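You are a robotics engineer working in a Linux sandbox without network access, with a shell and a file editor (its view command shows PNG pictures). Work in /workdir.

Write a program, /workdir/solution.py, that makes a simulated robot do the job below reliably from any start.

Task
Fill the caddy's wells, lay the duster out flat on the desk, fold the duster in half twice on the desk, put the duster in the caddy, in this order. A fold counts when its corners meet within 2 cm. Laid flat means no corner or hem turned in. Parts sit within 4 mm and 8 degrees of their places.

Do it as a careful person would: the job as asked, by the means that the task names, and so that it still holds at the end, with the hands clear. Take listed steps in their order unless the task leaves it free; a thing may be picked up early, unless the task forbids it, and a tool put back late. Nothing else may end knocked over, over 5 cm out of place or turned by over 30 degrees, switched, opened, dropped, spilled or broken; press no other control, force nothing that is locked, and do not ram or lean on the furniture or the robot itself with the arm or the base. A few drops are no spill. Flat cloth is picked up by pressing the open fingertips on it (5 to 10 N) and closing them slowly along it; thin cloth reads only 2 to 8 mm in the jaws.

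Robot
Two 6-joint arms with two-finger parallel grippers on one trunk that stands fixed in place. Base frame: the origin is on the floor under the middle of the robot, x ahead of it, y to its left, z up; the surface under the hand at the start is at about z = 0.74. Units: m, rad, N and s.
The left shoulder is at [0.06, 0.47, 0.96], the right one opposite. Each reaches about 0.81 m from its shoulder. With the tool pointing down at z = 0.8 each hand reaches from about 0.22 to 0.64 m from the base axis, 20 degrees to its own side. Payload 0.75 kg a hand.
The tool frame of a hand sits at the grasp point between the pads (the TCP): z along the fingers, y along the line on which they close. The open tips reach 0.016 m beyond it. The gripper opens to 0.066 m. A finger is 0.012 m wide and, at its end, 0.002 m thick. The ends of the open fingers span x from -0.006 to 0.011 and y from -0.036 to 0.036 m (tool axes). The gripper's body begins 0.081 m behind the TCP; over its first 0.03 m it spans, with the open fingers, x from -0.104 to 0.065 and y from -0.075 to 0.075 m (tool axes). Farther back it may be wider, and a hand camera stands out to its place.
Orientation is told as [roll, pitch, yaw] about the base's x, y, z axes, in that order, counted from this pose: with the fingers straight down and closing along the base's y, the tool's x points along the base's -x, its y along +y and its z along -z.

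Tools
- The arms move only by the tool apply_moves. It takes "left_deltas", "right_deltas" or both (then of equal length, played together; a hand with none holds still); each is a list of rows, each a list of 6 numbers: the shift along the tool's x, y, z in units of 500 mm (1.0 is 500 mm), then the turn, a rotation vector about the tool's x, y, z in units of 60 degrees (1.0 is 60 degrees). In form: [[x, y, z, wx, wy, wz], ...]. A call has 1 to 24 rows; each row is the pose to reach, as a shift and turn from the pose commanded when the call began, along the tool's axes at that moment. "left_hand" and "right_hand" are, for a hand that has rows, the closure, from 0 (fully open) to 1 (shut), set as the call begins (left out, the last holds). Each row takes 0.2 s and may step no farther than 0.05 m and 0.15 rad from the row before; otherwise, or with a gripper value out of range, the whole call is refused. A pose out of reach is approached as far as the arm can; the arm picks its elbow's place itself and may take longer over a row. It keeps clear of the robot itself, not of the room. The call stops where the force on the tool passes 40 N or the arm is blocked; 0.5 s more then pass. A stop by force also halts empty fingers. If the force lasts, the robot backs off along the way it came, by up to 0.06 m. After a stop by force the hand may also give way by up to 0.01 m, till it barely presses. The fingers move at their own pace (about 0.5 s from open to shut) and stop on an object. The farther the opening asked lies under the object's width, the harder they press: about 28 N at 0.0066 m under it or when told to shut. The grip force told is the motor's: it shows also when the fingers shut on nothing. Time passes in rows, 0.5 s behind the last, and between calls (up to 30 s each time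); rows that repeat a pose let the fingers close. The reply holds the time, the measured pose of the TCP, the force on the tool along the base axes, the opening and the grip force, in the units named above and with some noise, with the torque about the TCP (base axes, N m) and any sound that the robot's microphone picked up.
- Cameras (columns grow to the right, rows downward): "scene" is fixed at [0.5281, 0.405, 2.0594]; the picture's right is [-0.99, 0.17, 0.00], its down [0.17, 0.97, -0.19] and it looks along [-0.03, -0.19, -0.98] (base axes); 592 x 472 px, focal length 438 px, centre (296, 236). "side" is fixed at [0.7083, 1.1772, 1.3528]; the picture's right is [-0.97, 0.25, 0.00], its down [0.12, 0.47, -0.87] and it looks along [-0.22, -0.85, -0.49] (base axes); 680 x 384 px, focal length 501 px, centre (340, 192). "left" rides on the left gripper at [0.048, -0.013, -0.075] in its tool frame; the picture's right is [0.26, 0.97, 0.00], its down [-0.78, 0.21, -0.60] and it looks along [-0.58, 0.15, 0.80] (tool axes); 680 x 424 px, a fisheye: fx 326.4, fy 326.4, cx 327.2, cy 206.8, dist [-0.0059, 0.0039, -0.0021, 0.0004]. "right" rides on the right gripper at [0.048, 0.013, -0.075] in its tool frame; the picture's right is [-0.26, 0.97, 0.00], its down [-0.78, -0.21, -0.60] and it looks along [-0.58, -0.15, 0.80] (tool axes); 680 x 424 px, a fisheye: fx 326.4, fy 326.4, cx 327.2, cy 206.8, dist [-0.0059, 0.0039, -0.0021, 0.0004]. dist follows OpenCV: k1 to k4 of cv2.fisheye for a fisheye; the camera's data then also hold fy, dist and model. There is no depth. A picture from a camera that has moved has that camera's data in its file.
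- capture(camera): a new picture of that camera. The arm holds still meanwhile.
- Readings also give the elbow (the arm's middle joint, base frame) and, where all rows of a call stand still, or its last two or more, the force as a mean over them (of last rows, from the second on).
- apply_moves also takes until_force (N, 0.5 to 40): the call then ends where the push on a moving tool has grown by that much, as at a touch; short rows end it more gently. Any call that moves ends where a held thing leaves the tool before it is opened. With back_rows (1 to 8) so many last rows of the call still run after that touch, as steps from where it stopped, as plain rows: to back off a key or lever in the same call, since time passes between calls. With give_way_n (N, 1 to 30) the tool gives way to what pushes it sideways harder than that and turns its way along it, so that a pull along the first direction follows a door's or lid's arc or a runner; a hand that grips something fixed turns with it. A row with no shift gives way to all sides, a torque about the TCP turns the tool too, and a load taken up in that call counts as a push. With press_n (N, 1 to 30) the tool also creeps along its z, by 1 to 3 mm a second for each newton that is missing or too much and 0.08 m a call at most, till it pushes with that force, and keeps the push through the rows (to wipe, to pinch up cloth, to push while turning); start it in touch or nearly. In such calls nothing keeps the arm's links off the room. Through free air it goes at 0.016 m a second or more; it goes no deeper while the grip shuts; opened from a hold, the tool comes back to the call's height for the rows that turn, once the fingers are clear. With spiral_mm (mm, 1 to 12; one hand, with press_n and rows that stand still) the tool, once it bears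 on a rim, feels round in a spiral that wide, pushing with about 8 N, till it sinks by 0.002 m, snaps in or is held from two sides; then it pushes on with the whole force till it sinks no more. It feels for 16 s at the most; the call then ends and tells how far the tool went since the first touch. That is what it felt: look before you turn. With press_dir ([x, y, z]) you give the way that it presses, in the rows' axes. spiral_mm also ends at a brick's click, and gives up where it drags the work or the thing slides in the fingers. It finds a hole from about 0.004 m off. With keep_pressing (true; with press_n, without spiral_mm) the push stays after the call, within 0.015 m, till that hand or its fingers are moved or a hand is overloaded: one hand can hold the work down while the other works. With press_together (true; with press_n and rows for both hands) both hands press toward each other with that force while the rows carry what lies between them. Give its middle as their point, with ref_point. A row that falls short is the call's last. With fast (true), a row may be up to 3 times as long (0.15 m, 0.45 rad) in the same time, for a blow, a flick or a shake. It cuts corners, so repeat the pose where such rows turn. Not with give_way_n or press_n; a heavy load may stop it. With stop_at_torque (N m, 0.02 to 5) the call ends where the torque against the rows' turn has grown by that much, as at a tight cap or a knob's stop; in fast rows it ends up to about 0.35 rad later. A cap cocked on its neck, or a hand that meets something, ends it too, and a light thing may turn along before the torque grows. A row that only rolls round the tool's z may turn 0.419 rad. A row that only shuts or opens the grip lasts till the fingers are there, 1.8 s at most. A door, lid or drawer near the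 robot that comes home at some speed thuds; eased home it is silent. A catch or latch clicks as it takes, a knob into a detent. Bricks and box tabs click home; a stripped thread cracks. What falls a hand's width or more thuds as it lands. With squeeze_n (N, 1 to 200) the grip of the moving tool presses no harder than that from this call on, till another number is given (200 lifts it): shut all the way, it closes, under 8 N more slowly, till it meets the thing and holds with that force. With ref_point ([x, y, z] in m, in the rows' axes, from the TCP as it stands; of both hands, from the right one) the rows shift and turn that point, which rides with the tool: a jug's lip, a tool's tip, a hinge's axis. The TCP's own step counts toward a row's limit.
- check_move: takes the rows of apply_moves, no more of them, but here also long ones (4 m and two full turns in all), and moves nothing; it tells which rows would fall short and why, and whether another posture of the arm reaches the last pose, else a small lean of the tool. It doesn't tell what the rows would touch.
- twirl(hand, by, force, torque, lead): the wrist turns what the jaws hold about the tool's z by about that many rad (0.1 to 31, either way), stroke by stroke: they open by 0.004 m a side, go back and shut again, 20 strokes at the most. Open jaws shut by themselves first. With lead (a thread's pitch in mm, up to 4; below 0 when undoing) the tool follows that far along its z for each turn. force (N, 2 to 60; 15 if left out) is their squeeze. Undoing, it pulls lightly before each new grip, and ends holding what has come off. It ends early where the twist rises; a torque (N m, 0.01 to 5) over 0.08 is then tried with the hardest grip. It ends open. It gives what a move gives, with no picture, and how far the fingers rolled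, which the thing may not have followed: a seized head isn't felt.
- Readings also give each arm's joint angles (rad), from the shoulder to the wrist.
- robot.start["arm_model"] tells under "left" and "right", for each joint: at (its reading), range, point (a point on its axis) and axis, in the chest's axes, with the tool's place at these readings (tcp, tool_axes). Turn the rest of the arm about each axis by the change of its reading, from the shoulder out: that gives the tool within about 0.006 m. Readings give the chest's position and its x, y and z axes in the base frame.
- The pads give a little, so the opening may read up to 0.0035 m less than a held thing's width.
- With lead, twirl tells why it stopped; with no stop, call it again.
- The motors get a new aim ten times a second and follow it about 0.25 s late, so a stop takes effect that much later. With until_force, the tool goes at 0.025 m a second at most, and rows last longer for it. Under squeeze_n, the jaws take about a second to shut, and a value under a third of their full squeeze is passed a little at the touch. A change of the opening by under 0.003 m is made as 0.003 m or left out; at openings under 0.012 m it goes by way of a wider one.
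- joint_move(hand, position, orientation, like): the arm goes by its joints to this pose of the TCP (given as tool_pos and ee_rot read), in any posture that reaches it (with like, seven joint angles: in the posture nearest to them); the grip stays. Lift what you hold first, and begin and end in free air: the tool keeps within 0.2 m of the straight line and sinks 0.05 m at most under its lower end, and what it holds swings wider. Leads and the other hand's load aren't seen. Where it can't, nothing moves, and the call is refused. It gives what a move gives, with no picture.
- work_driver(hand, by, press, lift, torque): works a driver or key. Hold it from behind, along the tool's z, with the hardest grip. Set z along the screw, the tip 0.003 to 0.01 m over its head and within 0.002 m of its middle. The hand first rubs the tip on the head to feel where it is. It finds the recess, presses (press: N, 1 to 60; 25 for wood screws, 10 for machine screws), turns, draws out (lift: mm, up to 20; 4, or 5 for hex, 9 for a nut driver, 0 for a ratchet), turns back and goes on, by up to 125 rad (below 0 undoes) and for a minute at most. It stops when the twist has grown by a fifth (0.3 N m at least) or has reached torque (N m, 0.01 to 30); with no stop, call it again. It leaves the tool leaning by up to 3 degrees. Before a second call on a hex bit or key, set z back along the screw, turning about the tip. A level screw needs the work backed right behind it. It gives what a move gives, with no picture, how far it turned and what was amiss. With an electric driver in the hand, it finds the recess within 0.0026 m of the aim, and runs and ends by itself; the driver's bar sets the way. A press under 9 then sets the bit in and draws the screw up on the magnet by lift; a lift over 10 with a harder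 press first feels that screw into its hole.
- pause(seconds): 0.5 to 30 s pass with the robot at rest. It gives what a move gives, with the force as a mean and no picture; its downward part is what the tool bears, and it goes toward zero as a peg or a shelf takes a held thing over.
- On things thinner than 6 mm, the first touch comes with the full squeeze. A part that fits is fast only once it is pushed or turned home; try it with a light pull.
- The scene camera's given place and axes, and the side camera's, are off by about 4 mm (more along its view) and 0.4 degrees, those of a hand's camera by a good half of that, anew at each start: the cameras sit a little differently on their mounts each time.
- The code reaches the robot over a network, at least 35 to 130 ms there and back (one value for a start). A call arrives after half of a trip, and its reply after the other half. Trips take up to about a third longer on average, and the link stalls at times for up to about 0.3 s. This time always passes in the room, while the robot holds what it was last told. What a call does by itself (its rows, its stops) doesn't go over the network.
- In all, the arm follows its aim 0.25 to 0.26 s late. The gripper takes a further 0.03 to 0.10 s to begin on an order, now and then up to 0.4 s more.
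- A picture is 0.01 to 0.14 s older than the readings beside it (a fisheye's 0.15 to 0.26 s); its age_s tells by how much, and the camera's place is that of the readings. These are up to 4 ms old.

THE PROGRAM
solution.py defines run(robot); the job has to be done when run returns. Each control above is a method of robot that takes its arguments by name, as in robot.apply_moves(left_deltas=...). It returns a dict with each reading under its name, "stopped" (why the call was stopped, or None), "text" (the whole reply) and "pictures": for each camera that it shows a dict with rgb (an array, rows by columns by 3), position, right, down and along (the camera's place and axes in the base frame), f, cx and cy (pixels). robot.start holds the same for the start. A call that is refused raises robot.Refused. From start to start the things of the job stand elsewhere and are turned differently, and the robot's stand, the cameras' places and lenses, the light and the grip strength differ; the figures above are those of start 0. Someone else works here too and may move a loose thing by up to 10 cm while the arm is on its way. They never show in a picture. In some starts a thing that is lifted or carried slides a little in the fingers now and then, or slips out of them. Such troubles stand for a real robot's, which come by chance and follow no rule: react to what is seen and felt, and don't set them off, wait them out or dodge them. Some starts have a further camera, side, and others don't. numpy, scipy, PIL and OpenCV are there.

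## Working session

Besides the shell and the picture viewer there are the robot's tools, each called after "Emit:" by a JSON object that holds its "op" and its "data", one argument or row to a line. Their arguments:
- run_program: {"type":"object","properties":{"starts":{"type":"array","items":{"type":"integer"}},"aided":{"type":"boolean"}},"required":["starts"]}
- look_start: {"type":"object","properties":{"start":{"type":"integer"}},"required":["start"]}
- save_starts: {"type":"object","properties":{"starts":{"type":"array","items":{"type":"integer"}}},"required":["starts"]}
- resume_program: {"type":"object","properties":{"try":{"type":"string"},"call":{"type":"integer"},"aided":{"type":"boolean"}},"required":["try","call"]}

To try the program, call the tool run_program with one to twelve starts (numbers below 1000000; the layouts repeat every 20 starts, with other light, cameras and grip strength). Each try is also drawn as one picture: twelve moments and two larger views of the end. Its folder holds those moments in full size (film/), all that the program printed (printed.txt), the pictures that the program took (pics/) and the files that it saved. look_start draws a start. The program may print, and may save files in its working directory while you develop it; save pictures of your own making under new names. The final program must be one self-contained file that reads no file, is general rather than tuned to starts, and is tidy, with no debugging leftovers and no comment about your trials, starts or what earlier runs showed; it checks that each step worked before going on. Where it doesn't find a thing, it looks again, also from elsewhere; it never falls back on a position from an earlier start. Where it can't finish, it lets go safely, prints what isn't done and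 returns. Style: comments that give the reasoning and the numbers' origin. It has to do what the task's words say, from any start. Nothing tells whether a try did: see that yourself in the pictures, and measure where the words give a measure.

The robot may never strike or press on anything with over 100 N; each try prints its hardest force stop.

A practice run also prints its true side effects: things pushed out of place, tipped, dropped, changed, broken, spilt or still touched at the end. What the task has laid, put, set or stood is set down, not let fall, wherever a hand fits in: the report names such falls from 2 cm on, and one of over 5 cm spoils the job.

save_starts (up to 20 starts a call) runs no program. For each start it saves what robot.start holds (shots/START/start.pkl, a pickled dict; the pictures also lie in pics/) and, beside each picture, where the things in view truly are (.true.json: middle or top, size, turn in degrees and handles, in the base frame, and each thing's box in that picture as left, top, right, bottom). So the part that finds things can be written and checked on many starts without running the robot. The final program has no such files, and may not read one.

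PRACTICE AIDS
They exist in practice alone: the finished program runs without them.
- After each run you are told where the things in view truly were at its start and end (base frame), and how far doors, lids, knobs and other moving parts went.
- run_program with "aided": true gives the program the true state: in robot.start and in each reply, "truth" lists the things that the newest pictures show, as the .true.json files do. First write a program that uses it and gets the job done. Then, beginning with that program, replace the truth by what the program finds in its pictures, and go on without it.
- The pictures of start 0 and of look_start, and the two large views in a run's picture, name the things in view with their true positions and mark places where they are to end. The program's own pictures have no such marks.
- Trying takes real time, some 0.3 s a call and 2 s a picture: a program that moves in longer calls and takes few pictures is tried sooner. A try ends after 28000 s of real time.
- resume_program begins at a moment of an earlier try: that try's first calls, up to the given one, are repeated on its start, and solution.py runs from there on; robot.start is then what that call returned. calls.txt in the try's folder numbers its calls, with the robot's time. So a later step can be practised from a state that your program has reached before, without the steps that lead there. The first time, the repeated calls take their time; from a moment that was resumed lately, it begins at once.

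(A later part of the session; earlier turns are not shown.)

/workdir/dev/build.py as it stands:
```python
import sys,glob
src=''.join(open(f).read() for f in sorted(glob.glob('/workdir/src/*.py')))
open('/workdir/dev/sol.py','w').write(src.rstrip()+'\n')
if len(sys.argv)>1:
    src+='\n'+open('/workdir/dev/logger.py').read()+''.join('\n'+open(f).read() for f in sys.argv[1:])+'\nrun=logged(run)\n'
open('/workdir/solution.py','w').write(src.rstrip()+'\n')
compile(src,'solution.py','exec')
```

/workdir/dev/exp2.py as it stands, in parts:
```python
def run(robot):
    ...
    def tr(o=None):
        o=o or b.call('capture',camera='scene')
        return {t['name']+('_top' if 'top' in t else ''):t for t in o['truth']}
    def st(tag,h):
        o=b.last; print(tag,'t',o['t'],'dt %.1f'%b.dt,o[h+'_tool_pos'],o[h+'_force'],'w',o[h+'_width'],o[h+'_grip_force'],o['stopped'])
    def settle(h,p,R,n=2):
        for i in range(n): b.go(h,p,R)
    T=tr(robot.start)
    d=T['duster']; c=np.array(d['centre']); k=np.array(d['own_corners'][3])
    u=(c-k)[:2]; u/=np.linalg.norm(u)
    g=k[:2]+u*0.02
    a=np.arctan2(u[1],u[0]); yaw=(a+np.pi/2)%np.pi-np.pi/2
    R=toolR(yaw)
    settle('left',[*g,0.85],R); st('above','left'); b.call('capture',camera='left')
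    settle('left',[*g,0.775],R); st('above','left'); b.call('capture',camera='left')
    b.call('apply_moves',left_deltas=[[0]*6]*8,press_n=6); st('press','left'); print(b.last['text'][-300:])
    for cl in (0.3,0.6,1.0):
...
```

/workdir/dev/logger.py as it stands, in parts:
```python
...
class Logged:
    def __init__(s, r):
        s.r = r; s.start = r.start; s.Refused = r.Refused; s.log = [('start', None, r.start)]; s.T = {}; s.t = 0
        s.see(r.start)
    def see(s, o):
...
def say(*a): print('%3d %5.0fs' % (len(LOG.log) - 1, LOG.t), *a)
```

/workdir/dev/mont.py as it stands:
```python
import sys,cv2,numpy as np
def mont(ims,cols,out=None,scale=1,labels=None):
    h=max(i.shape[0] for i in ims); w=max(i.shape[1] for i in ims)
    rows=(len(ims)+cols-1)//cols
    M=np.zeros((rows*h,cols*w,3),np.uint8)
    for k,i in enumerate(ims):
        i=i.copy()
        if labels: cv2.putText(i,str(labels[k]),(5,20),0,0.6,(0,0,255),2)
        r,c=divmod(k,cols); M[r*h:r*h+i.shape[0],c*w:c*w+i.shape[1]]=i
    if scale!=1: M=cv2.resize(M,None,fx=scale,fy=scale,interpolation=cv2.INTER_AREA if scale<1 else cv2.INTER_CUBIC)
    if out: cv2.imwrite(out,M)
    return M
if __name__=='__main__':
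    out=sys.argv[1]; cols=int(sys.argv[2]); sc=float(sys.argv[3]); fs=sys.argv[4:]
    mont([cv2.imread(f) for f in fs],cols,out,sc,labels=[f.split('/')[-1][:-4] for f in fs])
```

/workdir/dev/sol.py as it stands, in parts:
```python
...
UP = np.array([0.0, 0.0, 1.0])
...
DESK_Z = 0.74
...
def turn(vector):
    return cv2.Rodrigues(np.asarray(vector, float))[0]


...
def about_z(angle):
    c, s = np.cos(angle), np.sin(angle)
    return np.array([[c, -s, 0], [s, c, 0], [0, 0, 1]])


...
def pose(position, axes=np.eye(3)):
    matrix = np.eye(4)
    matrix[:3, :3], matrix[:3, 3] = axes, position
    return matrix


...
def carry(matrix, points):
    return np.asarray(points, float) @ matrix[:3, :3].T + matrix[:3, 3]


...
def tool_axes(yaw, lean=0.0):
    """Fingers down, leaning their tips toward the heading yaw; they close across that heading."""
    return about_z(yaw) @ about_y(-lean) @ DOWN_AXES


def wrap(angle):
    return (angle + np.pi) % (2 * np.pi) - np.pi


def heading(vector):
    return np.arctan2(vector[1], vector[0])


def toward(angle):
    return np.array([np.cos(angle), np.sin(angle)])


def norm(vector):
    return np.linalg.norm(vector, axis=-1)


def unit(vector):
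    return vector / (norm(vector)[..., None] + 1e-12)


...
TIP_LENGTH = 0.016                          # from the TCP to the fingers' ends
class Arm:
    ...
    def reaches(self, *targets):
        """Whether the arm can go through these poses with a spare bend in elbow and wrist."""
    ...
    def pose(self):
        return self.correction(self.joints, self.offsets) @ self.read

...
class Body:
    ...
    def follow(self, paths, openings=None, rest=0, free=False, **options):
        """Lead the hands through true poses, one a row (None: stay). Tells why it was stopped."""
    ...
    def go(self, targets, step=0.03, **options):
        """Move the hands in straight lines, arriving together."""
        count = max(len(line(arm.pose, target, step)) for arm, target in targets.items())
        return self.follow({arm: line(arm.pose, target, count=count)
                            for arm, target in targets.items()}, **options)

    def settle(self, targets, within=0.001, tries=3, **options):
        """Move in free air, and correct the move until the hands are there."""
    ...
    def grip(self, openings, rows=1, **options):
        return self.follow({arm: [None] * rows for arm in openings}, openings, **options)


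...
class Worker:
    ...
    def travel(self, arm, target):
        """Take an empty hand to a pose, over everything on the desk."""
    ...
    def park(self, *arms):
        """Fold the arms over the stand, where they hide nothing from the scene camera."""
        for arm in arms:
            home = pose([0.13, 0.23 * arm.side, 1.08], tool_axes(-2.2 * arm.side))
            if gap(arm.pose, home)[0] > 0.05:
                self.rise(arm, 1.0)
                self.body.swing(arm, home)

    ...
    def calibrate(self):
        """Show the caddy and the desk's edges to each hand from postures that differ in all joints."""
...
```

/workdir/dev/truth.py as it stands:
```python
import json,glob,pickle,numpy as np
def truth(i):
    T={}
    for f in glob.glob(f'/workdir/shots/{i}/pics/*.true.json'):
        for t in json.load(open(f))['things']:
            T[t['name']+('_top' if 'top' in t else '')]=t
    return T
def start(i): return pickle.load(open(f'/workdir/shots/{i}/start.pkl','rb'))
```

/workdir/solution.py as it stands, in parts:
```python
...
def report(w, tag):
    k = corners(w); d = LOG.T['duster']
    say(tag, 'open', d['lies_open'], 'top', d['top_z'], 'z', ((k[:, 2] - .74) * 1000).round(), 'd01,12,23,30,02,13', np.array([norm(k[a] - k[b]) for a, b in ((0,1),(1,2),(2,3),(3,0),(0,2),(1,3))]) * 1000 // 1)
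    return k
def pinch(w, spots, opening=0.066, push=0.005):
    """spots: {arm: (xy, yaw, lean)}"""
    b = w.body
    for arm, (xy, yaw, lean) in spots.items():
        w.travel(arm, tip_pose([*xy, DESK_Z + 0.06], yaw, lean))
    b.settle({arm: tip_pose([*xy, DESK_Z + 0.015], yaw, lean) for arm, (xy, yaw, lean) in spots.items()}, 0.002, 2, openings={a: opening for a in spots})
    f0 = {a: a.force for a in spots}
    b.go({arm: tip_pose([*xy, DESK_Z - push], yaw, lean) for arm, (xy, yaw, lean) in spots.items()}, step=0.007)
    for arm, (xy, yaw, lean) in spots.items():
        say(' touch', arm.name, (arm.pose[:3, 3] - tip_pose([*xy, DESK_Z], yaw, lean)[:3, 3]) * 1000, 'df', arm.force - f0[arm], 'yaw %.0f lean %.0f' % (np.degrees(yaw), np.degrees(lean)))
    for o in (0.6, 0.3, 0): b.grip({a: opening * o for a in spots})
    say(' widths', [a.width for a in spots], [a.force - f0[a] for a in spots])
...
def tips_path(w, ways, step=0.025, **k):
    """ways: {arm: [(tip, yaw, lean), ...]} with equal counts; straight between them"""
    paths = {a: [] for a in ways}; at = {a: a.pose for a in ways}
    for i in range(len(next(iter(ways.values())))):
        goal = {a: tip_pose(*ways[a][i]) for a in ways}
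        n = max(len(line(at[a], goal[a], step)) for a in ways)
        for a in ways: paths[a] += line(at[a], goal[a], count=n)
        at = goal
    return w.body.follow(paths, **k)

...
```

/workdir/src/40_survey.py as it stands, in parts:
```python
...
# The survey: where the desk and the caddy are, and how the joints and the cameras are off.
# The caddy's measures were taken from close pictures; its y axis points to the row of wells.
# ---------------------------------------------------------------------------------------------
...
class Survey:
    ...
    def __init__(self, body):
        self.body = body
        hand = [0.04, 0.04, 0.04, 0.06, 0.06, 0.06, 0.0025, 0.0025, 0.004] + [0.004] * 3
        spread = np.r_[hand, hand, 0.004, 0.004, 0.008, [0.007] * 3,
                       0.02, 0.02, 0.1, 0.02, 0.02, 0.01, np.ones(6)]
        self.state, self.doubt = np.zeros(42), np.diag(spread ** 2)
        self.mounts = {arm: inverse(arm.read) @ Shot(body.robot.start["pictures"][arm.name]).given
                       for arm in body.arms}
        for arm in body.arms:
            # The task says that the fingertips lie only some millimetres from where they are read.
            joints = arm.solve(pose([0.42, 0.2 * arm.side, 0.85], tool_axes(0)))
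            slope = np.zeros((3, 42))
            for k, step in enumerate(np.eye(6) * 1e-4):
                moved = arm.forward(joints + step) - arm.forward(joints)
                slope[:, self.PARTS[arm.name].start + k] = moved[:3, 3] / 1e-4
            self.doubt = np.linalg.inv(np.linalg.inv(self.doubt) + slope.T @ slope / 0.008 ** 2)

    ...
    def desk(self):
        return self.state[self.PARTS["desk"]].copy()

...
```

View /workdir/dev/a.png

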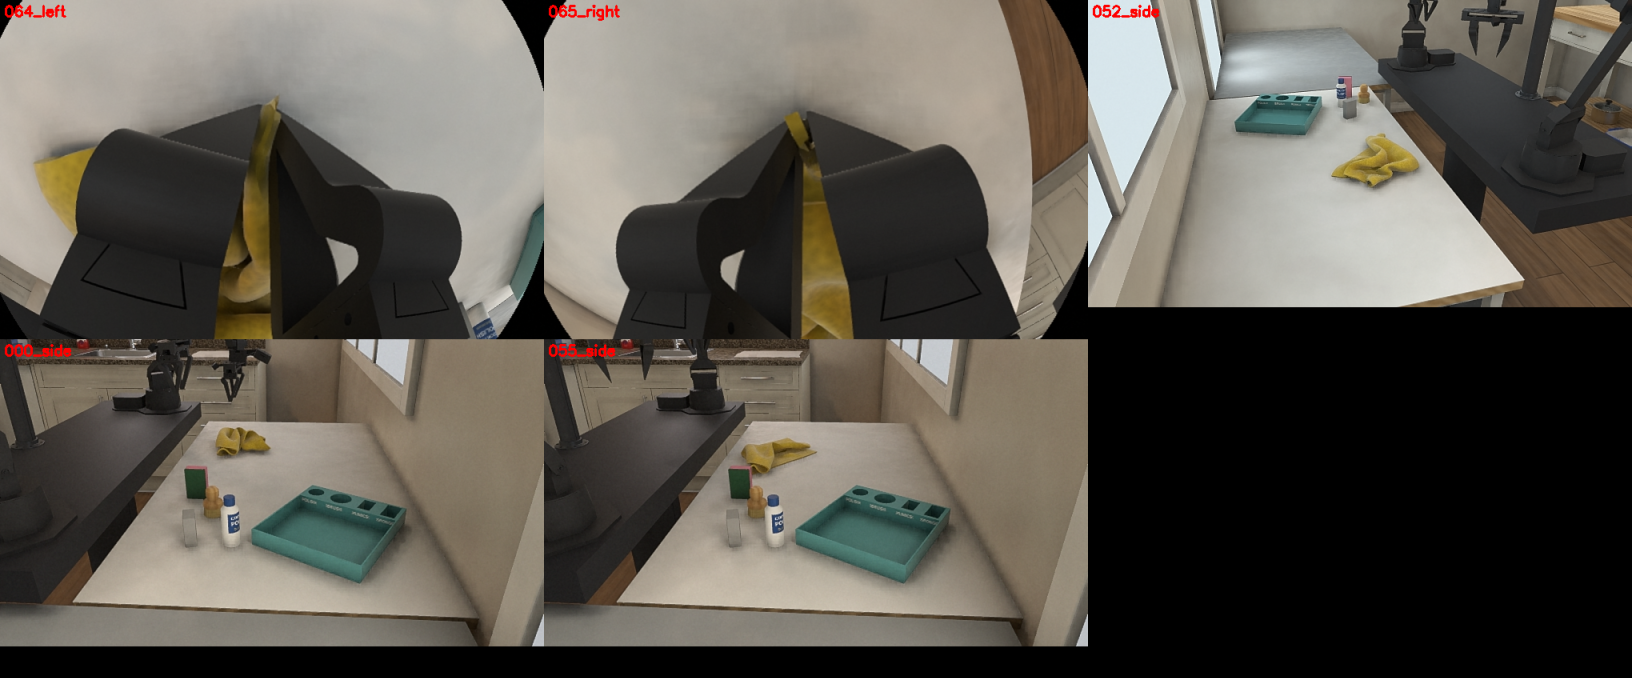

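```bash
cd /workdir; python3 - <<'E'
import sys; sys.path.insert(0,'dev')
from truth import *
L={i:[round(v,3) for v in truth(i)['caddy']['centre'][:2]] for i in range(20)}
open('dev/layouts.py','w').write('LAYOUTS=%r\ndef layout():\n    c=np.array(LOG.start_truth["caddy"]["centre"][:2]); return min(LAYOUTS,key=lambda k:norm(c-LAYOUTS[k]))\n'%L)
print([(i,'side' in start(i)['pictures']) for i in range(20)])
E
sed -i 's/        s.see(r.start)$/        s.see(r.start); s.start_truth = dict(s.T)/' dev/logger.py
sed -i 's#slope.T @ slope / 0.008 \*\* 2#slope.T @ slope / 0.005 ** 2#' src/40_survey.py
cat > dev/cloth_lib.py <<'E'
TIP = np.array([0.0025, 0, TIP_LENGTH])
def tip_pose(tip, axes):
    """The tool pose whose fingertips' middle is over tip, their lowest corner at its height."""
    position = np.asarray(tip, float) - axes @ TIP
    position[2] += 0.0085 * abs(axes[2, 0])
    return pose(position, axes)
def tipof(arm):
    tip = carry(arm.pose, TIP); tip[2] -= 0.0085 * abs(arm.pose[2, 0]); return tip
def tilted(arm, tip, axes, tilt):
    out = unit(np.r_[(tip - arm.shoulder)[:2], 0])
    return tip_pose(tip, turn(np.cross(out, UP) * tilt) @ axes)
def least_lean(arm, xy, yaw, start=0.0):
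    for lean in np.arange(start, 0.9, 0.04):
        if all(arm.reaches(tip_pose([*xy, DESK_Z + z], tool_axes(yaw, lean))) for z in (-0.025, 0.06)): return lean
    return None
def snap(w, *cams):
    for c in cams:
        if c in LOG.start['pictures']: w.body.robot.capture(camera=c)
def corners(w):
    snap(w, 'scene'); return np.array(LOG.T['duster']['own_corners'])
def report(w, tag):
    k = corners(w); d = LOG.T['duster']
    say(tag, 'open', d['lies_open'], 'top', d['top_z'], 'z', ((k[:, 2] - .74) * 1000).round().astype(int), 'd01,12,23,30,02,13', (np.array([norm(k[a] - k[b]) for a, b in ((0,1),(1,2),(2,3),(3,0),(0,2),(1,3))]) * 1000).astype(int))
    return k
def pinch(w, spots, opening=0.066, force=11.0, steps=(0.6, 0.3, 0)):
    """spots: {arm: (xy, yaw, lean)}"""
    b = w.body
    def at(arm, z): xy, yaw, lean = spots[arm]; return tip_pose([*xy, DESK_Z + z], tool_axes(yaw, lean))
    for arm in spots:
        arm.yaw, arm.lean = spots[arm][1:]
        w.travel(arm, at(arm, 0.06))
    b.settle({a: at(a, 0.018) for a in spots}, 0.003, 2, openings={a: opening for a in spots})
    soft = {a: 0.0045 * norm(spots[a][0] - a.shoulder[:2]) ** 2 for a in spots}
    depth = {a: -0.004 + 5 * soft[a] for a in spots}
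    def press():
        for _ in range(3):
            b.go({a: at(a, -depth[a]) for a in spots}, step=0.008, rest=1)
            if all(abs(a.force[2] - force) < 2.5 for a in spots): break
            for a in spots: depth[a] += np.clip((force - a.force[2]) * soft[a], -0.006, 0.008)
    press()
    fz = [round(a.force[2]) for a in spots]; tz = [round((tipof(a)[2] - DESK_Z) * 1000) for a in spots]
    for o in steps:
        if b.grip({a: opening * o for a in spots}) and o: press()
    say(' pinch fz', fz, 'tipz', tz, 'widths', [a.width for a in spots], 'yaw/lean', [np.degrees(s[1:]).round() for s in spots.values()])
def carry_tips(w, ways, step=0.025, **k):
    """ways: {arm: [(tip, yaw, lean), ...]} with equal counts; straight between them"""
    rows = {}
    for a in ways:
        keys = [np.r_[tipof(a), a.yaw, a.lean]] + [np.r_[t, y, l] for t, y, l in ways[a]]
        for key in keys:
            out = heading(key[:2] - a.shoulder[:2]); key[3] = out + wrap(key[3] - out)
        rows[a] = np.array(keys); a.yaw, a.lean = keys[-1][3:]
    steps = np.max([np.maximum(norm(np.diff(r[:, :3], axis=0)) / step, np.abs(np.diff(r[:, 3:], axis=0)).max(1) / 0.11) for r in rows.values()], axis=0)
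    marks = np.r_[0, np.cumsum(np.maximum(steps, 1e-6))]
    at = np.linspace(0, marks[-1], int(np.ceil(marks[-1])) + 1)[1:]
    paths = {}
    for a, r in rows.items():
        r = np.array([np.interp(at, marks, c) for c in r.T]).T
        need = []
        for x in r:
            for tilt in np.arange(0, 1.7, 0.04):
                if a.reaches(tilted(a, x[:3], tool_axes(*x[3:]), tilt)): break
            need.append(tilt)
        need = np.array(need); i = np.arange(len(need))
        need = (need[None] - 0.07 * np.abs(i[:, None] - i[None])).max(1)
        paths[a] = [tilted(a, x[:3], tool_axes(*x[3:]), t) for x, t in zip(r, need)]
    return w.body.follow(paths, **k)
def best_yaw(arm, xy, yaw):
    """this yaw or its opposite, with the least lean"""
    out = heading(xy - arm.shoulder[:2])
    for y in sorted((yaw, wrap(yaw + np.pi)), key=lambda y: abs(wrap(y - out))):
        lean = least_lean(arm, xy, y)
        if lean is not None: return xy, y, lean
    return xy, out, least_lean(arm, xy, out)
def let_go(w, arms, opening=0.035):
    w.body.grip({a: opening for a in arms})
    carry_tips(w, {a: [(tipof(a) + [0, 0, 0.08], a.yaw, a.lean)] for a in arms})
E
cat > dev/exp4.py <<'E'
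def two_hand(w, variant):
    L, R = w.left, w.right; b = w.body; s = w.survey
    x0 = max(s.desk[0] - 0.35, 0.25); yc = 0.12
    k = report(w, 'heap'); c = np.array(LOG.T['duster']['centre'])
    yaw = heading(c - k[3]); g = k[3, :2] + 0.02 * toward(yaw)
    pinch(w, {L: best_yaw(L, g, yaw)})
    A = np.array([x0 + 0.12, yc - 0.13])
    if norm(A - g) > 0.07 or 1:
        carry_tips(w, {L: [([*g, .76], L.yaw, 0), ([*A, .76], L.yaw, 0), ([*A, .745], L.yaw, 0)]})
    let_go(w, [L]); w.park(L)
    k = report(w, 'dragged'); c = np.array(LOG.T['duster']['centre'])
    yr = heading(c - k[3]); gr = k[3, :2] + 0.018 * toward(yr)
    yl = heading(c - k[0]); gl = k[0, :2] + 0.018 * toward(yl)
    sr = best_yaw(R, gr, yr); sl = (gl, yl, least_lean(L, gl, yl))
    if sl[2] is None: sl = best_yaw(L, gl, yl)
    pinch(w, {R: sr, L: sl})
    flip = np.pi if abs(wrap(L.yaw - yl)) > 2 else 0
    h = 0.128
    def both(x, z, lean, yaw=0.75): return {R: ([x, yc - h, z], yaw, lean), L: ([x, yc + h, z], -yaw + flip, 0 if flip else lean)}
    def path(*ws, **k): return carry_tips(w, {a: [x[a] for x in ws] for a in (L, R)}, **k)
    path({R: ([*gr, .82], R.yaw, R.lean), L: ([*gl, .82], L.yaw, L.lean)}, both(0.42, 1.0, 0.3), both(0.47, 1.08, 0.5), step=0.03, rest=2)
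    report(w, 'hang'); snap(w, 'side')
    xs = 0.64; xe = x0 + 0.05
    path(both(xs, 1.06, 0.8), step=0.025, rest=2)
    path(both(xs - 0.04, 1.0, 0.8), both(xs - 0.19, 0.85, 0.6), both(xe + 0.04, 0.775, 0.5), both(xe, 0.75, 0.45), step=0.025)
    snap(w, 'side')
    let_go(w, [L, R]); w.park(L, R)
    k = report(w, 'laid'); snap(w, 'side')
    return k
def fold_one(w, k, variant):
    L, R = w.left, w.right
    k = k[:, :2]; near = np.argsort(k[:, 0])[:2]; far = np.argsort(k[:, 0])[2:]
    nr, nl = k[near[np.argsort(k[near, 1])]]; fr, fl = k[far[np.argsort(k[far, 1])]]
    spots, ways = {}, {}
    for a, p, q, other in ((R, nr, fr, nl), (L, nl, fl, nr)):
        u, v = unit(q - p), unit(other - p)
        if variant['pinch'] == 'diag':
            g = p + 0.012 * (u + v); spots[a] = best_yaw(a, g, heading(u + v)); opening = 0.05; e = q + 0.012 * (v - u)
        else:
            g = p + 0.002 * u + 0.014 * v; spots[a] = best_yaw(a, g, heading(v)); opening = 0.04; e = q + 0.014 * v - 0.012 * u
        y0, l0 = spots[a][1:]; y1 = y0 + variant.get('turn', 0) * a.side
        ways[a] = [([*(g + (e - g) * f), DESK_Z + z], y0 + (y1 - y0) * f, l0) for f, z in ((0.03, 0.03), (0.2, 0.09), (0.5, 0.12), (0.8, 0.08), (0.97, 0.03), (1, 0.012))]
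    pinch(w, spots, opening); snap(w, 'left', 'right')
    carry_tips(w, ways, step=0.02, rest=1); snap(w, 'side', 'left'); report(w, 'held')
    let_go(w, [L, R]); w.park(L, R)
    k = report(w, 'fold1'); snap(w, 'side')
    return k
def one_hand(w):
    L = w.left; k = report(w, 'heap')[:, :2]
    sq = np.array([[1, 1], [-1, 1], [-1, -1], [1, -1]]) * 0.15
    for it in range(6):
        mid = k.mean(0); z = (k - mid) @ [1, 1j]; a = np.angle((z * np.conj(sq @ [1, 1j])).sum())
        mid[0] = max(mid[0], w.survey.desk[0] - 0.35 + 0.2)
        goal = mid + sq @ about_z(a)[:2, :2].T
        j = norm(goal - k).argmax()
        if norm(goal - k).max() < 0.012: break
        c = np.array(LOG.T['duster']['centre'][:2]); yaw = heading(c - k[j]); g = k[j] + 0.018 * toward(yaw)
        pinch(w, {L: best_yaw(L, g, yaw)}, 0.05)
        e = goal[j] + 0.0 * unit(mid - goal[j]); y1 = L.yaw + wrap(heading(mid - goal[j]) - yaw)
        carry_tips(w, {L: [([*g, .765], L.yaw, 0), ([*e, .76], y1, 0), ([*e, .748], y1, 0)]})
        let_go(w, [L]); w.park(L)
        k = report(w, 'pull %d' % j)[:, :2]
    snap(w, 'side')
def run(robot):
    w = Worker(robot); w.calibrate(); n = layout()
    variants = {0: dict(pinch='diag'), 6: dict(pinch='hem'), 9: dict(pinch='diag', turn=1.2), 17: dict(pinch='hem'), 11: dict(pinch='diag')}
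    if n in variants:
        fold_one(w, two_hand(w, variants[n]), variants[n])
    else: one_hand(w)
E
python3 dev/build.py dev/layouts.py dev/cloth_lib.py dev/exp4.py
```

```text
[(0, True), (1, True), (2, True), (3, True), (4, True), (5, True), (6, True), (7, True), (8, True), (9, True), (10, True), (11, True), (12, True), (13, True), (14, True), (15, True), (16, True), (17, True), (18, True), (19, True)]
```

Emit:
{"op": "run_program", "data": {
  "starts": [0,6,9,17,1,5],
  "aided": true
}}

```text
start 0: the program ran to its end; ended at 83 s after 61 calls; force stops 1, the hardest at 40 N; side effects: polishing cloth is still touched; picture: runs/005_start0/film.png
truly, at the start (base frame, m): caddy middle [0.658, -0.248, 0.76], turned 158.0 degrees; polish bottle middle [0.415, -0.307, 0.797], turned 150.0 degrees; pot brush middle [0.317, -0.331, 0.776], turned -156.0 degrees; pumice block middle [0.409, -0.189, 0.775], turned -67.0 degrees; dry sponge middle [0.377, -0.412, 0.782], turned -104.0 degrees; duster middle [0.425, 0.207, 0.762], its own corners [[0.549, 0.235, 0.761], [0.466, 0.282, 0.743], [0.351, 0.147, 0.744], [0.496, 0.093, 0.743]], 28% lying open; desk top [0.599, 0.09, 0.74], turned 90.0 degrees; caddy top [0.671, -0.217, 0.745], turned 158.0 degrees
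truly, at the end (base frame, m): caddy middle [0.658, -0.248, 0.76], turned 158.0 degrees; polish bottle middle [0.415, -0.307, 0.797], turned 150.0 degrees; pot brush middle [0.317, -0.331, 0.776], turned -156.0 degrees; pumice block middle [0.409, -0.189, 0.775], turned -67.0 degrees; duster middle [0.613, 0.12, 0.988], its own corners [[0.628, 0.26, 1.07], [0.571, 0.26, 0.837], [0.624, -0.034, 0.882], [0.614, -0.02, 1.077]], 20% lying open; desk top [0.599, 0.09, 0.74], turned 90.0 degrees; caddy top [0.671, -0.217, 0.745], turned 158.0 degrees
 31    32s heap open 0.28 top 0.799 z [21  3  4  3] d01,12,23,30,02,13 [ 97 177 154 152 217 191]
 38    43s  pinch fz [9] tipz [6] widths [0.0038] yaw/lean [array([-58.,   0.])]
 44    52s dragged open 0.47 top 0.791 z [ 3  4  4 13] d01,12,23,30,02,13 [137 212 150 285 234 327]
  [call 53 stopped: stopped in row 1 (left hand): the force on the tool passed its limit at 40 N (the readings are from after the stop); the commanded pose is now the measured one]
 56    73s  pinch fz [10, 12] tipz [2, 4] widths [0.0038, 0.0049] yaw/lean [array([77.,  0.]), array([-171.,    0.])]
 59    81s hang open 0.17 top 1.121 z [348 104 147 362] d01,12,23,30,02,13 [244 293 216 282 353 380]
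Traceback (most recent call last):
  File "solution.py", line 794, in run
    try: fn(LOG)
         ~~^^^^^
  File "solution.py", line 950, in run
    fold_one(w, two_hand(w, variants[n]), variants[n])
                ~~~~~~~~^^^^^^^^^^^^^^^^
  File "solution.py", line 907, in two_hand
    path(both(xs - 0.04, 1.0, 0.8), both(xs - 0.19, 0.85, 0.6), both(xe + 0.04, 0.775, 0.5), both(xe, 0.75, 0.45), step=0.025)
    ~~~~^^^^^^^^^^^^^^^^^^^^^^^^^^^^^^^^^^^^^^^^^^^^^^^^^^^^^^^^^^^^^^^^^^^^^^^^^^^^^^^^^^^^^^^^^^^^^^^^^^^^^^^^^^^^^^^^^^^^^^
  File "solution.py", line 902, in path
    def path(*ws, **k): return carry_tips(w, {a: [x[a] for x in ws] for a in (L, R)}, **k)
                               ~~~~~~~~~~^^^^^^^^^^^^^^^^^^^^^^^^^^^^^^^^^^^^^^^^^^^^^^^^^
  File "solution.py", line 871, in carry_tips
    return w.body.follow(paths, **k)
           ~~~~~~~~~~~~~^^^^^^^^^^^^
  File "solution.py", line 259, in follow
    joints = {arm: [arm.aim_joints] + arm.commands(path + [None] * (length - len(path)))
                                      ~~~~~~~~~~~~^^^^^^^^^^^^^^^^^^^^^^^^^^^^^^^^^^^^^^
  File "solution.py", line 208, in commands
    raise Trouble(f"the {self.name} arm can't reach {target[:3, 3].round(2)}")
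<run_path>.Trouble: the left arm can't reach [0.58 0.26 1.  ]

real 178 s, cpu 1 s

start 6: the program ran to its end; ended at 87 s after 62 calls; force stops 0; side effects: polishing cloth is still touched; picture: runs/005_start6/film.png
truly, at the start (base frame, m): caddy middle [0.623, -0.329, 0.76], turned -35.0 degrees; polish bottle middle [0.379, -0.306, 0.797], turned -153.0 degrees; pot brush middle [0.301, -0.269, 0.776], turned 94.0 degrees; pumice block middle [0.356, -0.467, 0.775], turned 30.0 degrees; dry sponge middle [0.331, -0.196, 0.782], turned -90.0 degrees; duster middle [0.492, 0.225, 0.76], its own corners [[0.621, 0.19, 0.761], [0.573, 0.285, 0.743], [0.414, 0.207, 0.743], [0.491, 0.087, 0.746]], 29% lying open; desk top [0.599, -0.01, 0.74], turned 90.0 degrees; caddy top [0.603, -0.357, 0.745], turned -35.0 degrees
truly, at the end (base frame, m): caddy middle [0.623, -0.329, 0.76], turned -35.0 degrees; polish bottle middle [0.379, -0.306, 0.797], turned -153.0 degrees; pot brush middle [0.301, -0.269, 0.776], turned 94.0 degrees; pumice block middle [0.356, -0.467, 0.775], turned 30.0 degrees; dry sponge middle [0.331, -0.196, 0.782], turned -90.0 degrees; duster middle [0.638, 0.126, 0.945], its own corners [[0.625, 0.264, 1.059], [0.682, 0.268, 0.813], [0.649, -0.009, 0.786], [0.619, -0.024, 1.08]], 16% lying open; desk top [0.599, -0.01, 0.74], turned 90.0 degrees; caddy top [0.603, -0.357, 0.745], turned -35.0 degrees
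 31    32s heap open 0.29 top 0.804 z [21  3  3  6] d01,12,23,30,02,13 [107 177 142 166 208 214]
  [call 37 stopped: stopped in row 1 (left hand): the held thing left the tool; the commanded pose is now the measured one]
 41    46s  pinch fz [12] tipz [2] widths [0.0067] yaw/lean [array([-90.,   0.])]
 47    60s dragged open 0.67 top 0.783 z [ 3  3  3 10] d01,12,23,30,02,13 [216 256 174 311 259 405]
 57    77s  pinch fz [11, 12] tipz [3, 4] widths [0.0028, 0.0037] yaw/lean [array([66.,  0.]), array([-4., 21.])]
 60    84s hang open 0.12 top 1.109 z [345  81  58 365] d01,12,23,30,02,13 [267 309 307 284 407 415]
Traceback (most recent call last):
  File "solution.py", line 794, in run
    try: fn(LOG)
         ~~^^^^^
  File "solution.py", line 950, in run
    fold_one(w, two_hand(w, variants[n]), variants[n])
                ~~~~~~~~^^^^^^^^^^^^^^^^
  File "solution.py", line 907, in two_hand
    path(both(xs - 0.04, 1.0, 0.8), both(xs - 0.19, 0.85, 0.6), both(xe + 0.04, 0.775, 0.5), both(xe, 0.75, 0.45), step=0.025)
    ~~~~^^^^^^^^^^^^^^^^^^^^^^^^^^^^^^^^^^^^^^^^^^^^^^^^^^^^^^^^^^^^^^^^^^^^^^^^^^^^^^^^^^^^^^^^^^^^^^^^^^^^^^^^^^^^^^^^^^^^^^
  File "solution.py", line 902, in path
    def path(*ws, **k): return carry_tips(w, {a: [x[a] for x in ws] for a in (L, R)}, **k)
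                               ~~~~~~~~~~^^^^^^^^^^^^^^^^^^^^^^^^^^^^^^^^^^^^^^^^^^^^^^^^^
  File "solution.py", line 871, in carry_tips
    return w.body.follow(paths, **k)
           ~~~~~~~~~~~~~^^^^^^^^^^^^
  File "solution.py", line 259, in follow
    joints = {arm: [arm.aim_joints] + arm.commands(path + [None] * (length - len(path)))
                                      ~~~~~~~~~~~~^^^^^^^^^^^^^^^^^^^^^^^^^^^^^^^^^^^^^^
  File "solution.py", line 208, in commands
    raise Trouble(f"the {self.name} arm can't reach {target[:3, 3].round(2)}")
<run_path>.Trouble: the left arm can't reach [0.55 0.25 0.98]

real 188 s, cpu 1 s

start 9: the program ran to its end; ended at 78 s after 57 calls; force stops 0; side effects: polishing cloth is still touched; picture: runs/005_start9/film.png
truly, at the start (base frame, m): caddy middle [0.653, -0.268, 0.76], turned 165.0 degrees; polish bottle middle [0.432, -0.348, 0.797], turned 115.0 degrees; pot brush middle [0.434, -0.488, 0.776], turned 166.0 degrees; pumice block middle [0.383, -0.275, 0.775], turned 69.0 degrees; dry sponge middle [0.385, -0.127, 0.782], turned 84.0 degrees; duster middle [0.479, 0.211, 0.762], its own corners [[0.598, 0.245, 0.757], [0.526, 0.29, 0.743], [0.4, 0.142, 0.744], [0.565, 0.116, 0.743]], 29% lying open; desk top [0.649, 0.04, 0.74], turned 90.0 degrees; caddy top [0.662, -0.236, 0.745], turned 165.0 degrees
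truly, at the end (base frame, m): caddy middle [0.653, -0.268, 0.76], turned 165.0 degrees; polish bottle middle [0.432, -0.348, 0.797], turned 115.0 degrees; pot brush middle [0.434, -0.488, 0.776], turned 166.0 degrees; pumice block middle [0.383, -0.275, 0.775], turned 69.0 degrees; dry sponge middle [0.385, -0.127, 0.782], turned 84.0 degrees; duster middle [0.457, 0.154, 0.755], its own corners [[0.626, 0.138, 0.749], [0.528, 0.288, 0.743], [0.374, 0.104, 0.744], [0.411, -0.019, 0.758]], 50% lying open; desk top [0.649, 0.04, 0.74], turned 90.0 degrees; caddy top [0.662, -0.236, 0.745], turned 165.0 degrees
 31    32s heap open 0.29 top 0.799 z [17  3  4  3] d01,12,23,30,02,13 [ 86 194 167 133 223 178]
 38    43s  pinch fz [11] tipz [6] widths [0.0046] yaw/lean [array([-48.,   5.])]
 44    52s dragged open 0.5 top 0.794 z [3 3 4 8] d01,12,23,30,02,13 [167 239 138 265 244 336]
  [call 51 stopped: stopped in row 1 (right hand): the held thing left the tool; the commanded pose is now the measured one]
  [call 55 stopped: stopped in row 1 (right hand): the held thing left the tool; the commanded pose is now the measured one]
 57    78s  pinch fz [11, 13] tipz [3, 5] widths [0.0038, 0.0042] yaw/lean [array([78.,  0.]), array([-3., 16.])]
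Traceback (most recent call last):
  File "solution.py", line 794, in run
    try: fn(LOG)
         ~~^^^^^
  File "solution.py", line 950, in run
    fold_one(w, two_hand(w, variants[n]), variants[n])
                ~~~~~~~~^^^^^^^^^^^^^^^^
  File "solution.py", line 903, in two_hand
    path({R: ([*gr, .82], R.yaw, R.lean), L: ([*gl, .82], L.yaw, L.lean)}, both(0.42, 1.0, 0.3), both(0.47, 1.08, 0.5), step=0.03, rest=2)
    ~~~~^^^^^^^^^^^^^^^^^^^^^^^^^^^^^^^^^^^^^^^^^^^^^^^^^^^^^^^^^^^^^^^^^^^^^^^^^^^^^^^^^^^^^^^^^^^^^^^^^^^^^^^^^^^^^^^^^^^^^^^^^^^^^^^^^^
  File "solution.py", line 902, in path
    def path(*ws, **k): return carry_tips(w, {a: [x[a] for x in ws] for a in (L, R)}, **k)
                               ~~~~~~~~~~^^^^^^^^^^^^^^^^^^^^^^^^^^^^^^^^^^^^^^^^^^^^^^^^^
  File "solution.py", line 871, in carry_tips
    return w.body.follow(paths, **k)
           ~~~~~~~~~~~~~^^^^^^^^^^^^
  File "solution.py", line 259, in follow
    joints = {arm: [arm.aim_joints] + arm.commands(path + [None] * (length - len(path)))
                                      ~~~~~~~~~~~~^^^^^^^^^^^^^^^^^^^^^^^^^^^^^^^^^^^^^^
  File "solution.py", line 208, in commands
    raise Trouble(f"the {self.name} arm can't reach {target[:3, 3].round(2)}")
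<run_path>.Trouble: the left arm can't reach [0.45 0.23 0.97]

real 155 s, cpu 1 s

start 17: the program ran to its end; ended at 85 s after 61 calls; force stops 0; side effects: polishing cloth is still touched; picture: runs/005_start17/film.png
truly, at the start (base frame, m): caddy middle [0.672, -0.299, 0.76], turned -30.0 degrees; polish bottle middle [0.451, -0.355, 0.797], turned 84.0 degrees; pot brush middle [0.386, -0.221, 0.776], turned 171.0 degrees; pumice block middle [0.361, -0.353, 0.775], turned 14.0 degrees; dry sponge middle [0.325, -0.126, 0.782], turned -92.0 degrees; duster middle [0.38, 0.298, 0.762], its own corners [[0.5, 0.239, 0.757], [0.47, 0.332, 0.743], [0.297, 0.297, 0.744], [0.324, 0.173, 0.757]], 28% lying open; desk top [0.549, 0.04, 0.74], turned 90.0 degrees; caddy top [0.655, -0.329, 0.745], turned -30.0 degrees
truly, at the end (base frame, m): caddy middle [0.672, -0.299, 0.76], turned -30.0 degrees; polish bottle middle [0.451, -0.355, 0.797], turned 84.0 degrees; pot brush middle [0.386, -0.221, 0.776], turned 171.0 degrees; pumice block middle [0.361, -0.353, 0.775], turned 14.0 degrees; dry sponge middle [0.325, -0.126, 0.782], turned -92.0 degrees; duster middle [0.637, 0.004, 0.904], its own corners [[0.637, -0.054, 0.815], [0.649, 0.025, 0.743], [0.543, -0.014, 0.906], [0.616, -0.027, 1.058]], 12% lying open; desk top [0.549, 0.04, 0.74], turned 90.0 degrees; caddy top [0.655, -0.329, 0.745], turned -30.0 degrees
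 32    33s heap open 0.28 top 0.802 z [17  3  4 17] d01,12,23,30,02,13 [ 98 176 127 187 211 216]
 39    47s  pinch fz [10] tipz [2] widths [0.0023] yaw/lean [array([-114.,    0.])]
 45    55s dragged open 0.52 top 0.788 z [ 3  3  3 16] d01,12,23,30,02,13 [194 257 133 309 228 386]
 56    75s  pinch fz [10, 13] tipz [0, 9] widths [0.0031, 0.0] yaw/lean [array([84.,  0.]), array([-151.,    0.])]
 59    82s hang open 0.14 top 1.116 z [ 96   3 184 351] d01,12,23,30,02,13 [184 254 174 257  94 371]
Traceback (most recent call last):
  File "solution.py", line 794, in run
    try: fn(LOG)
         ~~^^^^^
  File "solution.py", line 950, in run
    fold_one(w, two_hand(w, variants[n]), variants[n])
                ~~~~~~~~^^^^^^^^^^^^^^^^
  File "solution.py", line 907, in two_hand
    path(both(xs - 0.04, 1.0, 0.8), both(xs - 0.19, 0.85, 0.6), both(xe + 0.04, 0.775, 0.5), both(xe, 0.75, 0.45), step=0.025)
    ~~~~^^^^^^^^^^^^^^^^^^^^^^^^^^^^^^^^^^^^^^^^^^^^^^^^^^^^^^^^^^^^^^^^^^^^^^^^^^^^^^^^^^^^^^^^^^^^^^^^^^^^^^^^^^^^^^^^^^^^^^
  File "solution.py", line 902, in path
    def path(*ws, **k): return carry_tips(w, {a: [x[a] for x in ws] for a in (L, R)}, **k)
                               ~~~~~~~~~~^^^^^^^^^^^^^^^^^^^^^^^^^^^^^^^^^^^^^^^^^^^^^^^^^
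  File "solution.py", line 871, in carry_tips
    return w.body.follow(paths, **k)
           ~~~~~~~~~~~~~^^^^^^^^^^^^
  File "solution.py", line 259, in follow
    joints = {arm: [arm.aim_joints] + arm.commands(path + [None] * (length - len(path)))
                                      ~~~~~~~~~~~~^^^^^^^^^^^^^^^^^^^^^^^^^^^^^^^^^^^^^^
  File "solution.py", line 208, in commands
    raise Trouble(f"the {self.name} arm can't reach {target[:3, 3].round(2)}")
<run_path>.Trouble: the left arm can't reach [0.57 0.26 0.99]

real 186 s, cpu 1 s

start 1: the program ran to its end; ended at 180 s after 115 calls; force stops 0; side effects: none; picture: runs/005_start1/film.png
truly, at the start (base frame, m): caddy middle [0.543, -0.214, 0.76], turned -20.0 degrees; polish bottle middle [0.307, -0.236, 0.797], turned -46.0 degrees; pot brush middle [0.32, -0.347, 0.776], turned -39.0 degrees; pumice block middle [0.33, -0.064, 0.775], turned -124.0 degrees; dry sponge middle [0.422, 0.044, 0.782], turned 104.0 degrees; duster middle [0.443, 0.437, 0.763], its own corners [[0.571, 0.45, 0.761], [0.499, 0.502, 0.743], [0.386, 0.389, 0.743], [0.489, 0.311, 0.743]], 28% lying open; desk top [0.599, 0.19, 0.74], turned 90.0 degrees; caddy top [0.532, -0.246, 0.745], turned -20.0 degrees
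truly, at the end (base frame, m): caddy middle [0.543, -0.214, 0.76], turned -20.0 degrees; polish bottle middle [0.307, -0.236, 0.797], turned -46.0 degrees; pot brush middle [0.32, -0.347, 0.776], turned -39.0 degrees; pumice block middle [0.33, -0.064, 0.775], turned -124.0 degrees; dry sponge middle [0.422, 0.044, 0.782], turned 104.0 degrees; duster middle [0.533, 0.368, 0.748], its own corners [[0.709, 0.465, 0.744], [0.406, 0.543, 0.743], [0.388, 0.226, 0.745], [0.606, 0.203, 0.753]], 81% lying open; desk top [0.599, 0.19, 0.74], turned 90.0 degrees; caddy top [0.532, -0.246, 0.745], turned -20.0 degrees
 31    36s heap open 0.28 top 0.805 z [21  3  3  3] d01,12,23,30,02,13 [ 90 159 129 162 195 191]
 39    52s  pinch fz [11] tipz [8] widths [0.0082] yaw/lean [array([49.,  0.])]
 45    62s pull 1 open 0.42 top 0.788 z [6 6 5 3] d01,12,23,30,02,13 [102 259 119 272 245 325]
 54    76s  pinch fz [-6] tipz [6] widths [0.0023] yaw/lean [array([37.,  0.])]
 60    85s pull 0 open 0.63 top 0.784 z [8 6 4 3] d01,12,23,30,02,13 [236 297 154 246 345 315]
 67    96s  pinch fz [13] tipz [6] widths [0.0039] yaw/lean [array([-83.,   0.])]
 73   106s pull 3 open 0.75 top 0.784 z [3 3 4 3] d01,12,23,30,02,13 [307 317 182 283 364 399]
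 81   127s  pinch fz [13] tipz [5] widths [0.0059] yaw/lean [array([46.,  0.])]
 87   135s pull 2 open 0.82 top 0.781 z [ 3  3 11 11] d01,12,23,30,02,13 [314 307 225 301 425 382]
 94   146s  pinch fz [13] tipz [8] widths [0.0] yaw/lean [array([-78.,   0.])]
100   155s pull 3 open 0.84 top 0.779 z [4 3 5 3] d01,12,23,30,02,13 [316 312 210 296 418 376]
108   171s  pinch fz [11] tipz [8] widths [0.0086] yaw/lean [array([-81.,   0.])]
114   180s pull 3 open 0.81 top 0.784 z [ 4  3  5 13] d01,12,23,30,02,13 [312 317 219 281 400 394]
real 422 s, cpu 1 s

start 5: the program ran to its end; ended at 172 s after 118 calls; force stops 0; side effects: none; picture: runs/005_start5/film.png
truly, at the start (base frame, m): caddy middle [0.555, -0.154, 0.76], turned -30.0 degrees; polish bottle middle [0.334, -0.279, 0.797], turned -120.0 degrees; pot brush middle [0.303, -0.385, 0.776], turned 178.0 degrees; pumice block middle [0.307, -0.193, 0.775], turned 146.0 degrees; dry sponge middle [0.317, -0.042, 0.782], turned -48.0 degrees; duster middle [0.468, 0.329, 0.763], its own corners [[0.596, 0.334, 0.762], [0.526, 0.395, 0.743], [0.396, 0.288, 0.744], [0.515, 0.205, 0.743]], 28% lying open; desk top [0.549, 0.14, 0.74], turned 90.0 degrees; caddy top [0.538, -0.184, 0.745], turned -30.0 degrees
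truly, at the end (base frame, m): caddy middle [0.555, -0.154, 0.76], turned -30.0 degrees; polish bottle middle [0.334, -0.279, 0.797], turned -120.0 degrees; pot brush middle [0.303, -0.385, 0.776], turned 178.0 degrees; pumice block middle [0.307, -0.193, 0.775], turned 146.0 degrees; dry sponge middle [0.317, -0.042, 0.782], turned -48.0 degrees; duster middle [0.518, 0.283, 0.744], its own corners [[0.733, 0.34, 0.743], [0.456, 0.491, 0.743], [0.305, 0.227, 0.758], [0.569, 0.067, 0.747]], 98% lying open; desk top [0.549, 0.14, 0.74], turned 90.0 degrees; caddy top [0.538, -0.184, 0.745], turned -30.0 degrees
 31    34s heap open 0.28 top 0.8 z [22  3  4  3] d01,12,23,30,02,13 [ 94 168 145 153 206 190]
 38    46s  pinch fz [12] tipz [7] widths [0.004] yaw/lean [array([49.,  0.])]
 44    54s pull 1 open 0.42 top 0.791 z [32  5  4  3] d01,12,23,30,02,13 [ 91 241 132 262 248 297]
 51    69s  pinch fz [10] tipz [1] widths [0.008] yaw/lean [array([34.,  0.])]
 57    77s pull 0 open 0.58 top 0.787 z [3 6 4 3] d01,12,23,30,02,13 [234 266 141 235 321 296]
 65    92s  pinch fz [11] tipz [2] widths [0.0048] yaw/lean [array([-87.,   0.])]
 71   100s pull 3 open 0.76 top 0.78 z [3 3 5 9] d01,12,23,30,02,13 [310 317 188 288 363 410]
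 78   111s  pinch fz [9] tipz [0] widths [0.0032] yaw/lean [array([38.,  0.])]
 84   119s pull 2 open 0.85 top 0.792 z [3 3 8 6] d01,12,23,30,02,13 [315 312 221 316 418 402]
  [call 90 stopped: stopped in row 1 (left hand): the held thing left the tool; the commanded pose is now the measured one]
 95   138s  pinch fz [11] tipz [0] widths [0.006] yaw/lean [array([-87.,   2.])]
101   146s pull 3 open 0.92 top 0.783 z [3 3 8 6] d01,12,23,30,02,13 [313 316 262 313 420 431]
111   164s  pinch fz [13] tipz [0] widths [0.0044] yaw/lean [array([22.,  0.])]
117   171s pull 2 open 0.98 top 0.759 z [ 3  3 18  7] d01,12,23,30,02,13 [315 304 308 318 442 438]
real 369 s, cpu 1 s
```

```bash
cd /workdir; cat > dev/crop.py <<'E'
import sys,glob,json,cv2,numpy as np; sys.path.insert(0,'/workdir/dev')
from mont import mont
def plan(f,x=(0.2,0.8),y=(-0.1,0.65),cell=0.002,z=0.745):
    d=json.load(open(f[:-4]+'.json')); im=cv2.imread(f)
    X,Y=np.meshgrid(np.arange(x[1],x[0],-cell),np.arange(y[1],y[0],-cell),indexing='ij')
    P=np.dstack([X,Y,np.full_like(X,z)])-d['position']
    c=np.dstack([P@d['right'],P@d['down'],P@d['along']])
    if d.get('model')=='fisheye':
        r=np.hypot(c[...,0],c[...,1])+1e-9; s=np.arctan2(r,c[...,2])/r
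    else: s=1/c[...,2]
    u=(c[...,0]*s*d['f']+d['cx']-.5).astype(np.float32); v=(c[...,1]*s*d['f']+d['cy']-.5).astype(np.float32)
    return cv2.remap(im,u,v,cv2.INTER_CUBIC)
if __name__=='__main__':
    cols=int(sys.argv[1]); first=int(sys.argv[2]); ims=[];lab=[]
    for r in sys.argv[3:]:
        for f in sorted(glob.glob(f'/workdir/runs/{r}/pics/*_scene.png')):
            if int(f.split('/')[-1][:3])>=first: ims.append(plan(f)); lab.append(r[-7:]+' '+f.split('/')[-1][:3])
    mont(ims,cols,'/workdir/dev/a.png',1,lab)
E
python3 dev/crop.py 4 20 005_start1 005_start5; cat runs/005_start0/pics/000_scene.json | head -c 600; python3 dev/mont.py dev/b.png 3 0.8 $(ls runs/005_start0/pics/*_side.png | tail -1) $(ls runs/005_start6/pics/*_side.png | tail -1) $(ls runs/005_start1/pics/*_side.png | tail -1) $(ls runs/005_start5/pics/*_side.png | tail -1) runs/005_start0/film/11*.png runs/005_start6/film/11*.png
```

```text
{"position": [0.5281, 0.405, 2.0594], "right": [-0.9857, 0.1687, 0.0], "down": [0.1655, 0.9671, -0.1933], "along": [-0.0326, -0.1905, -0.9811], "f": 438.5, "cx": 296.0, "cy": 236.0, "age_s": 0.021}
```

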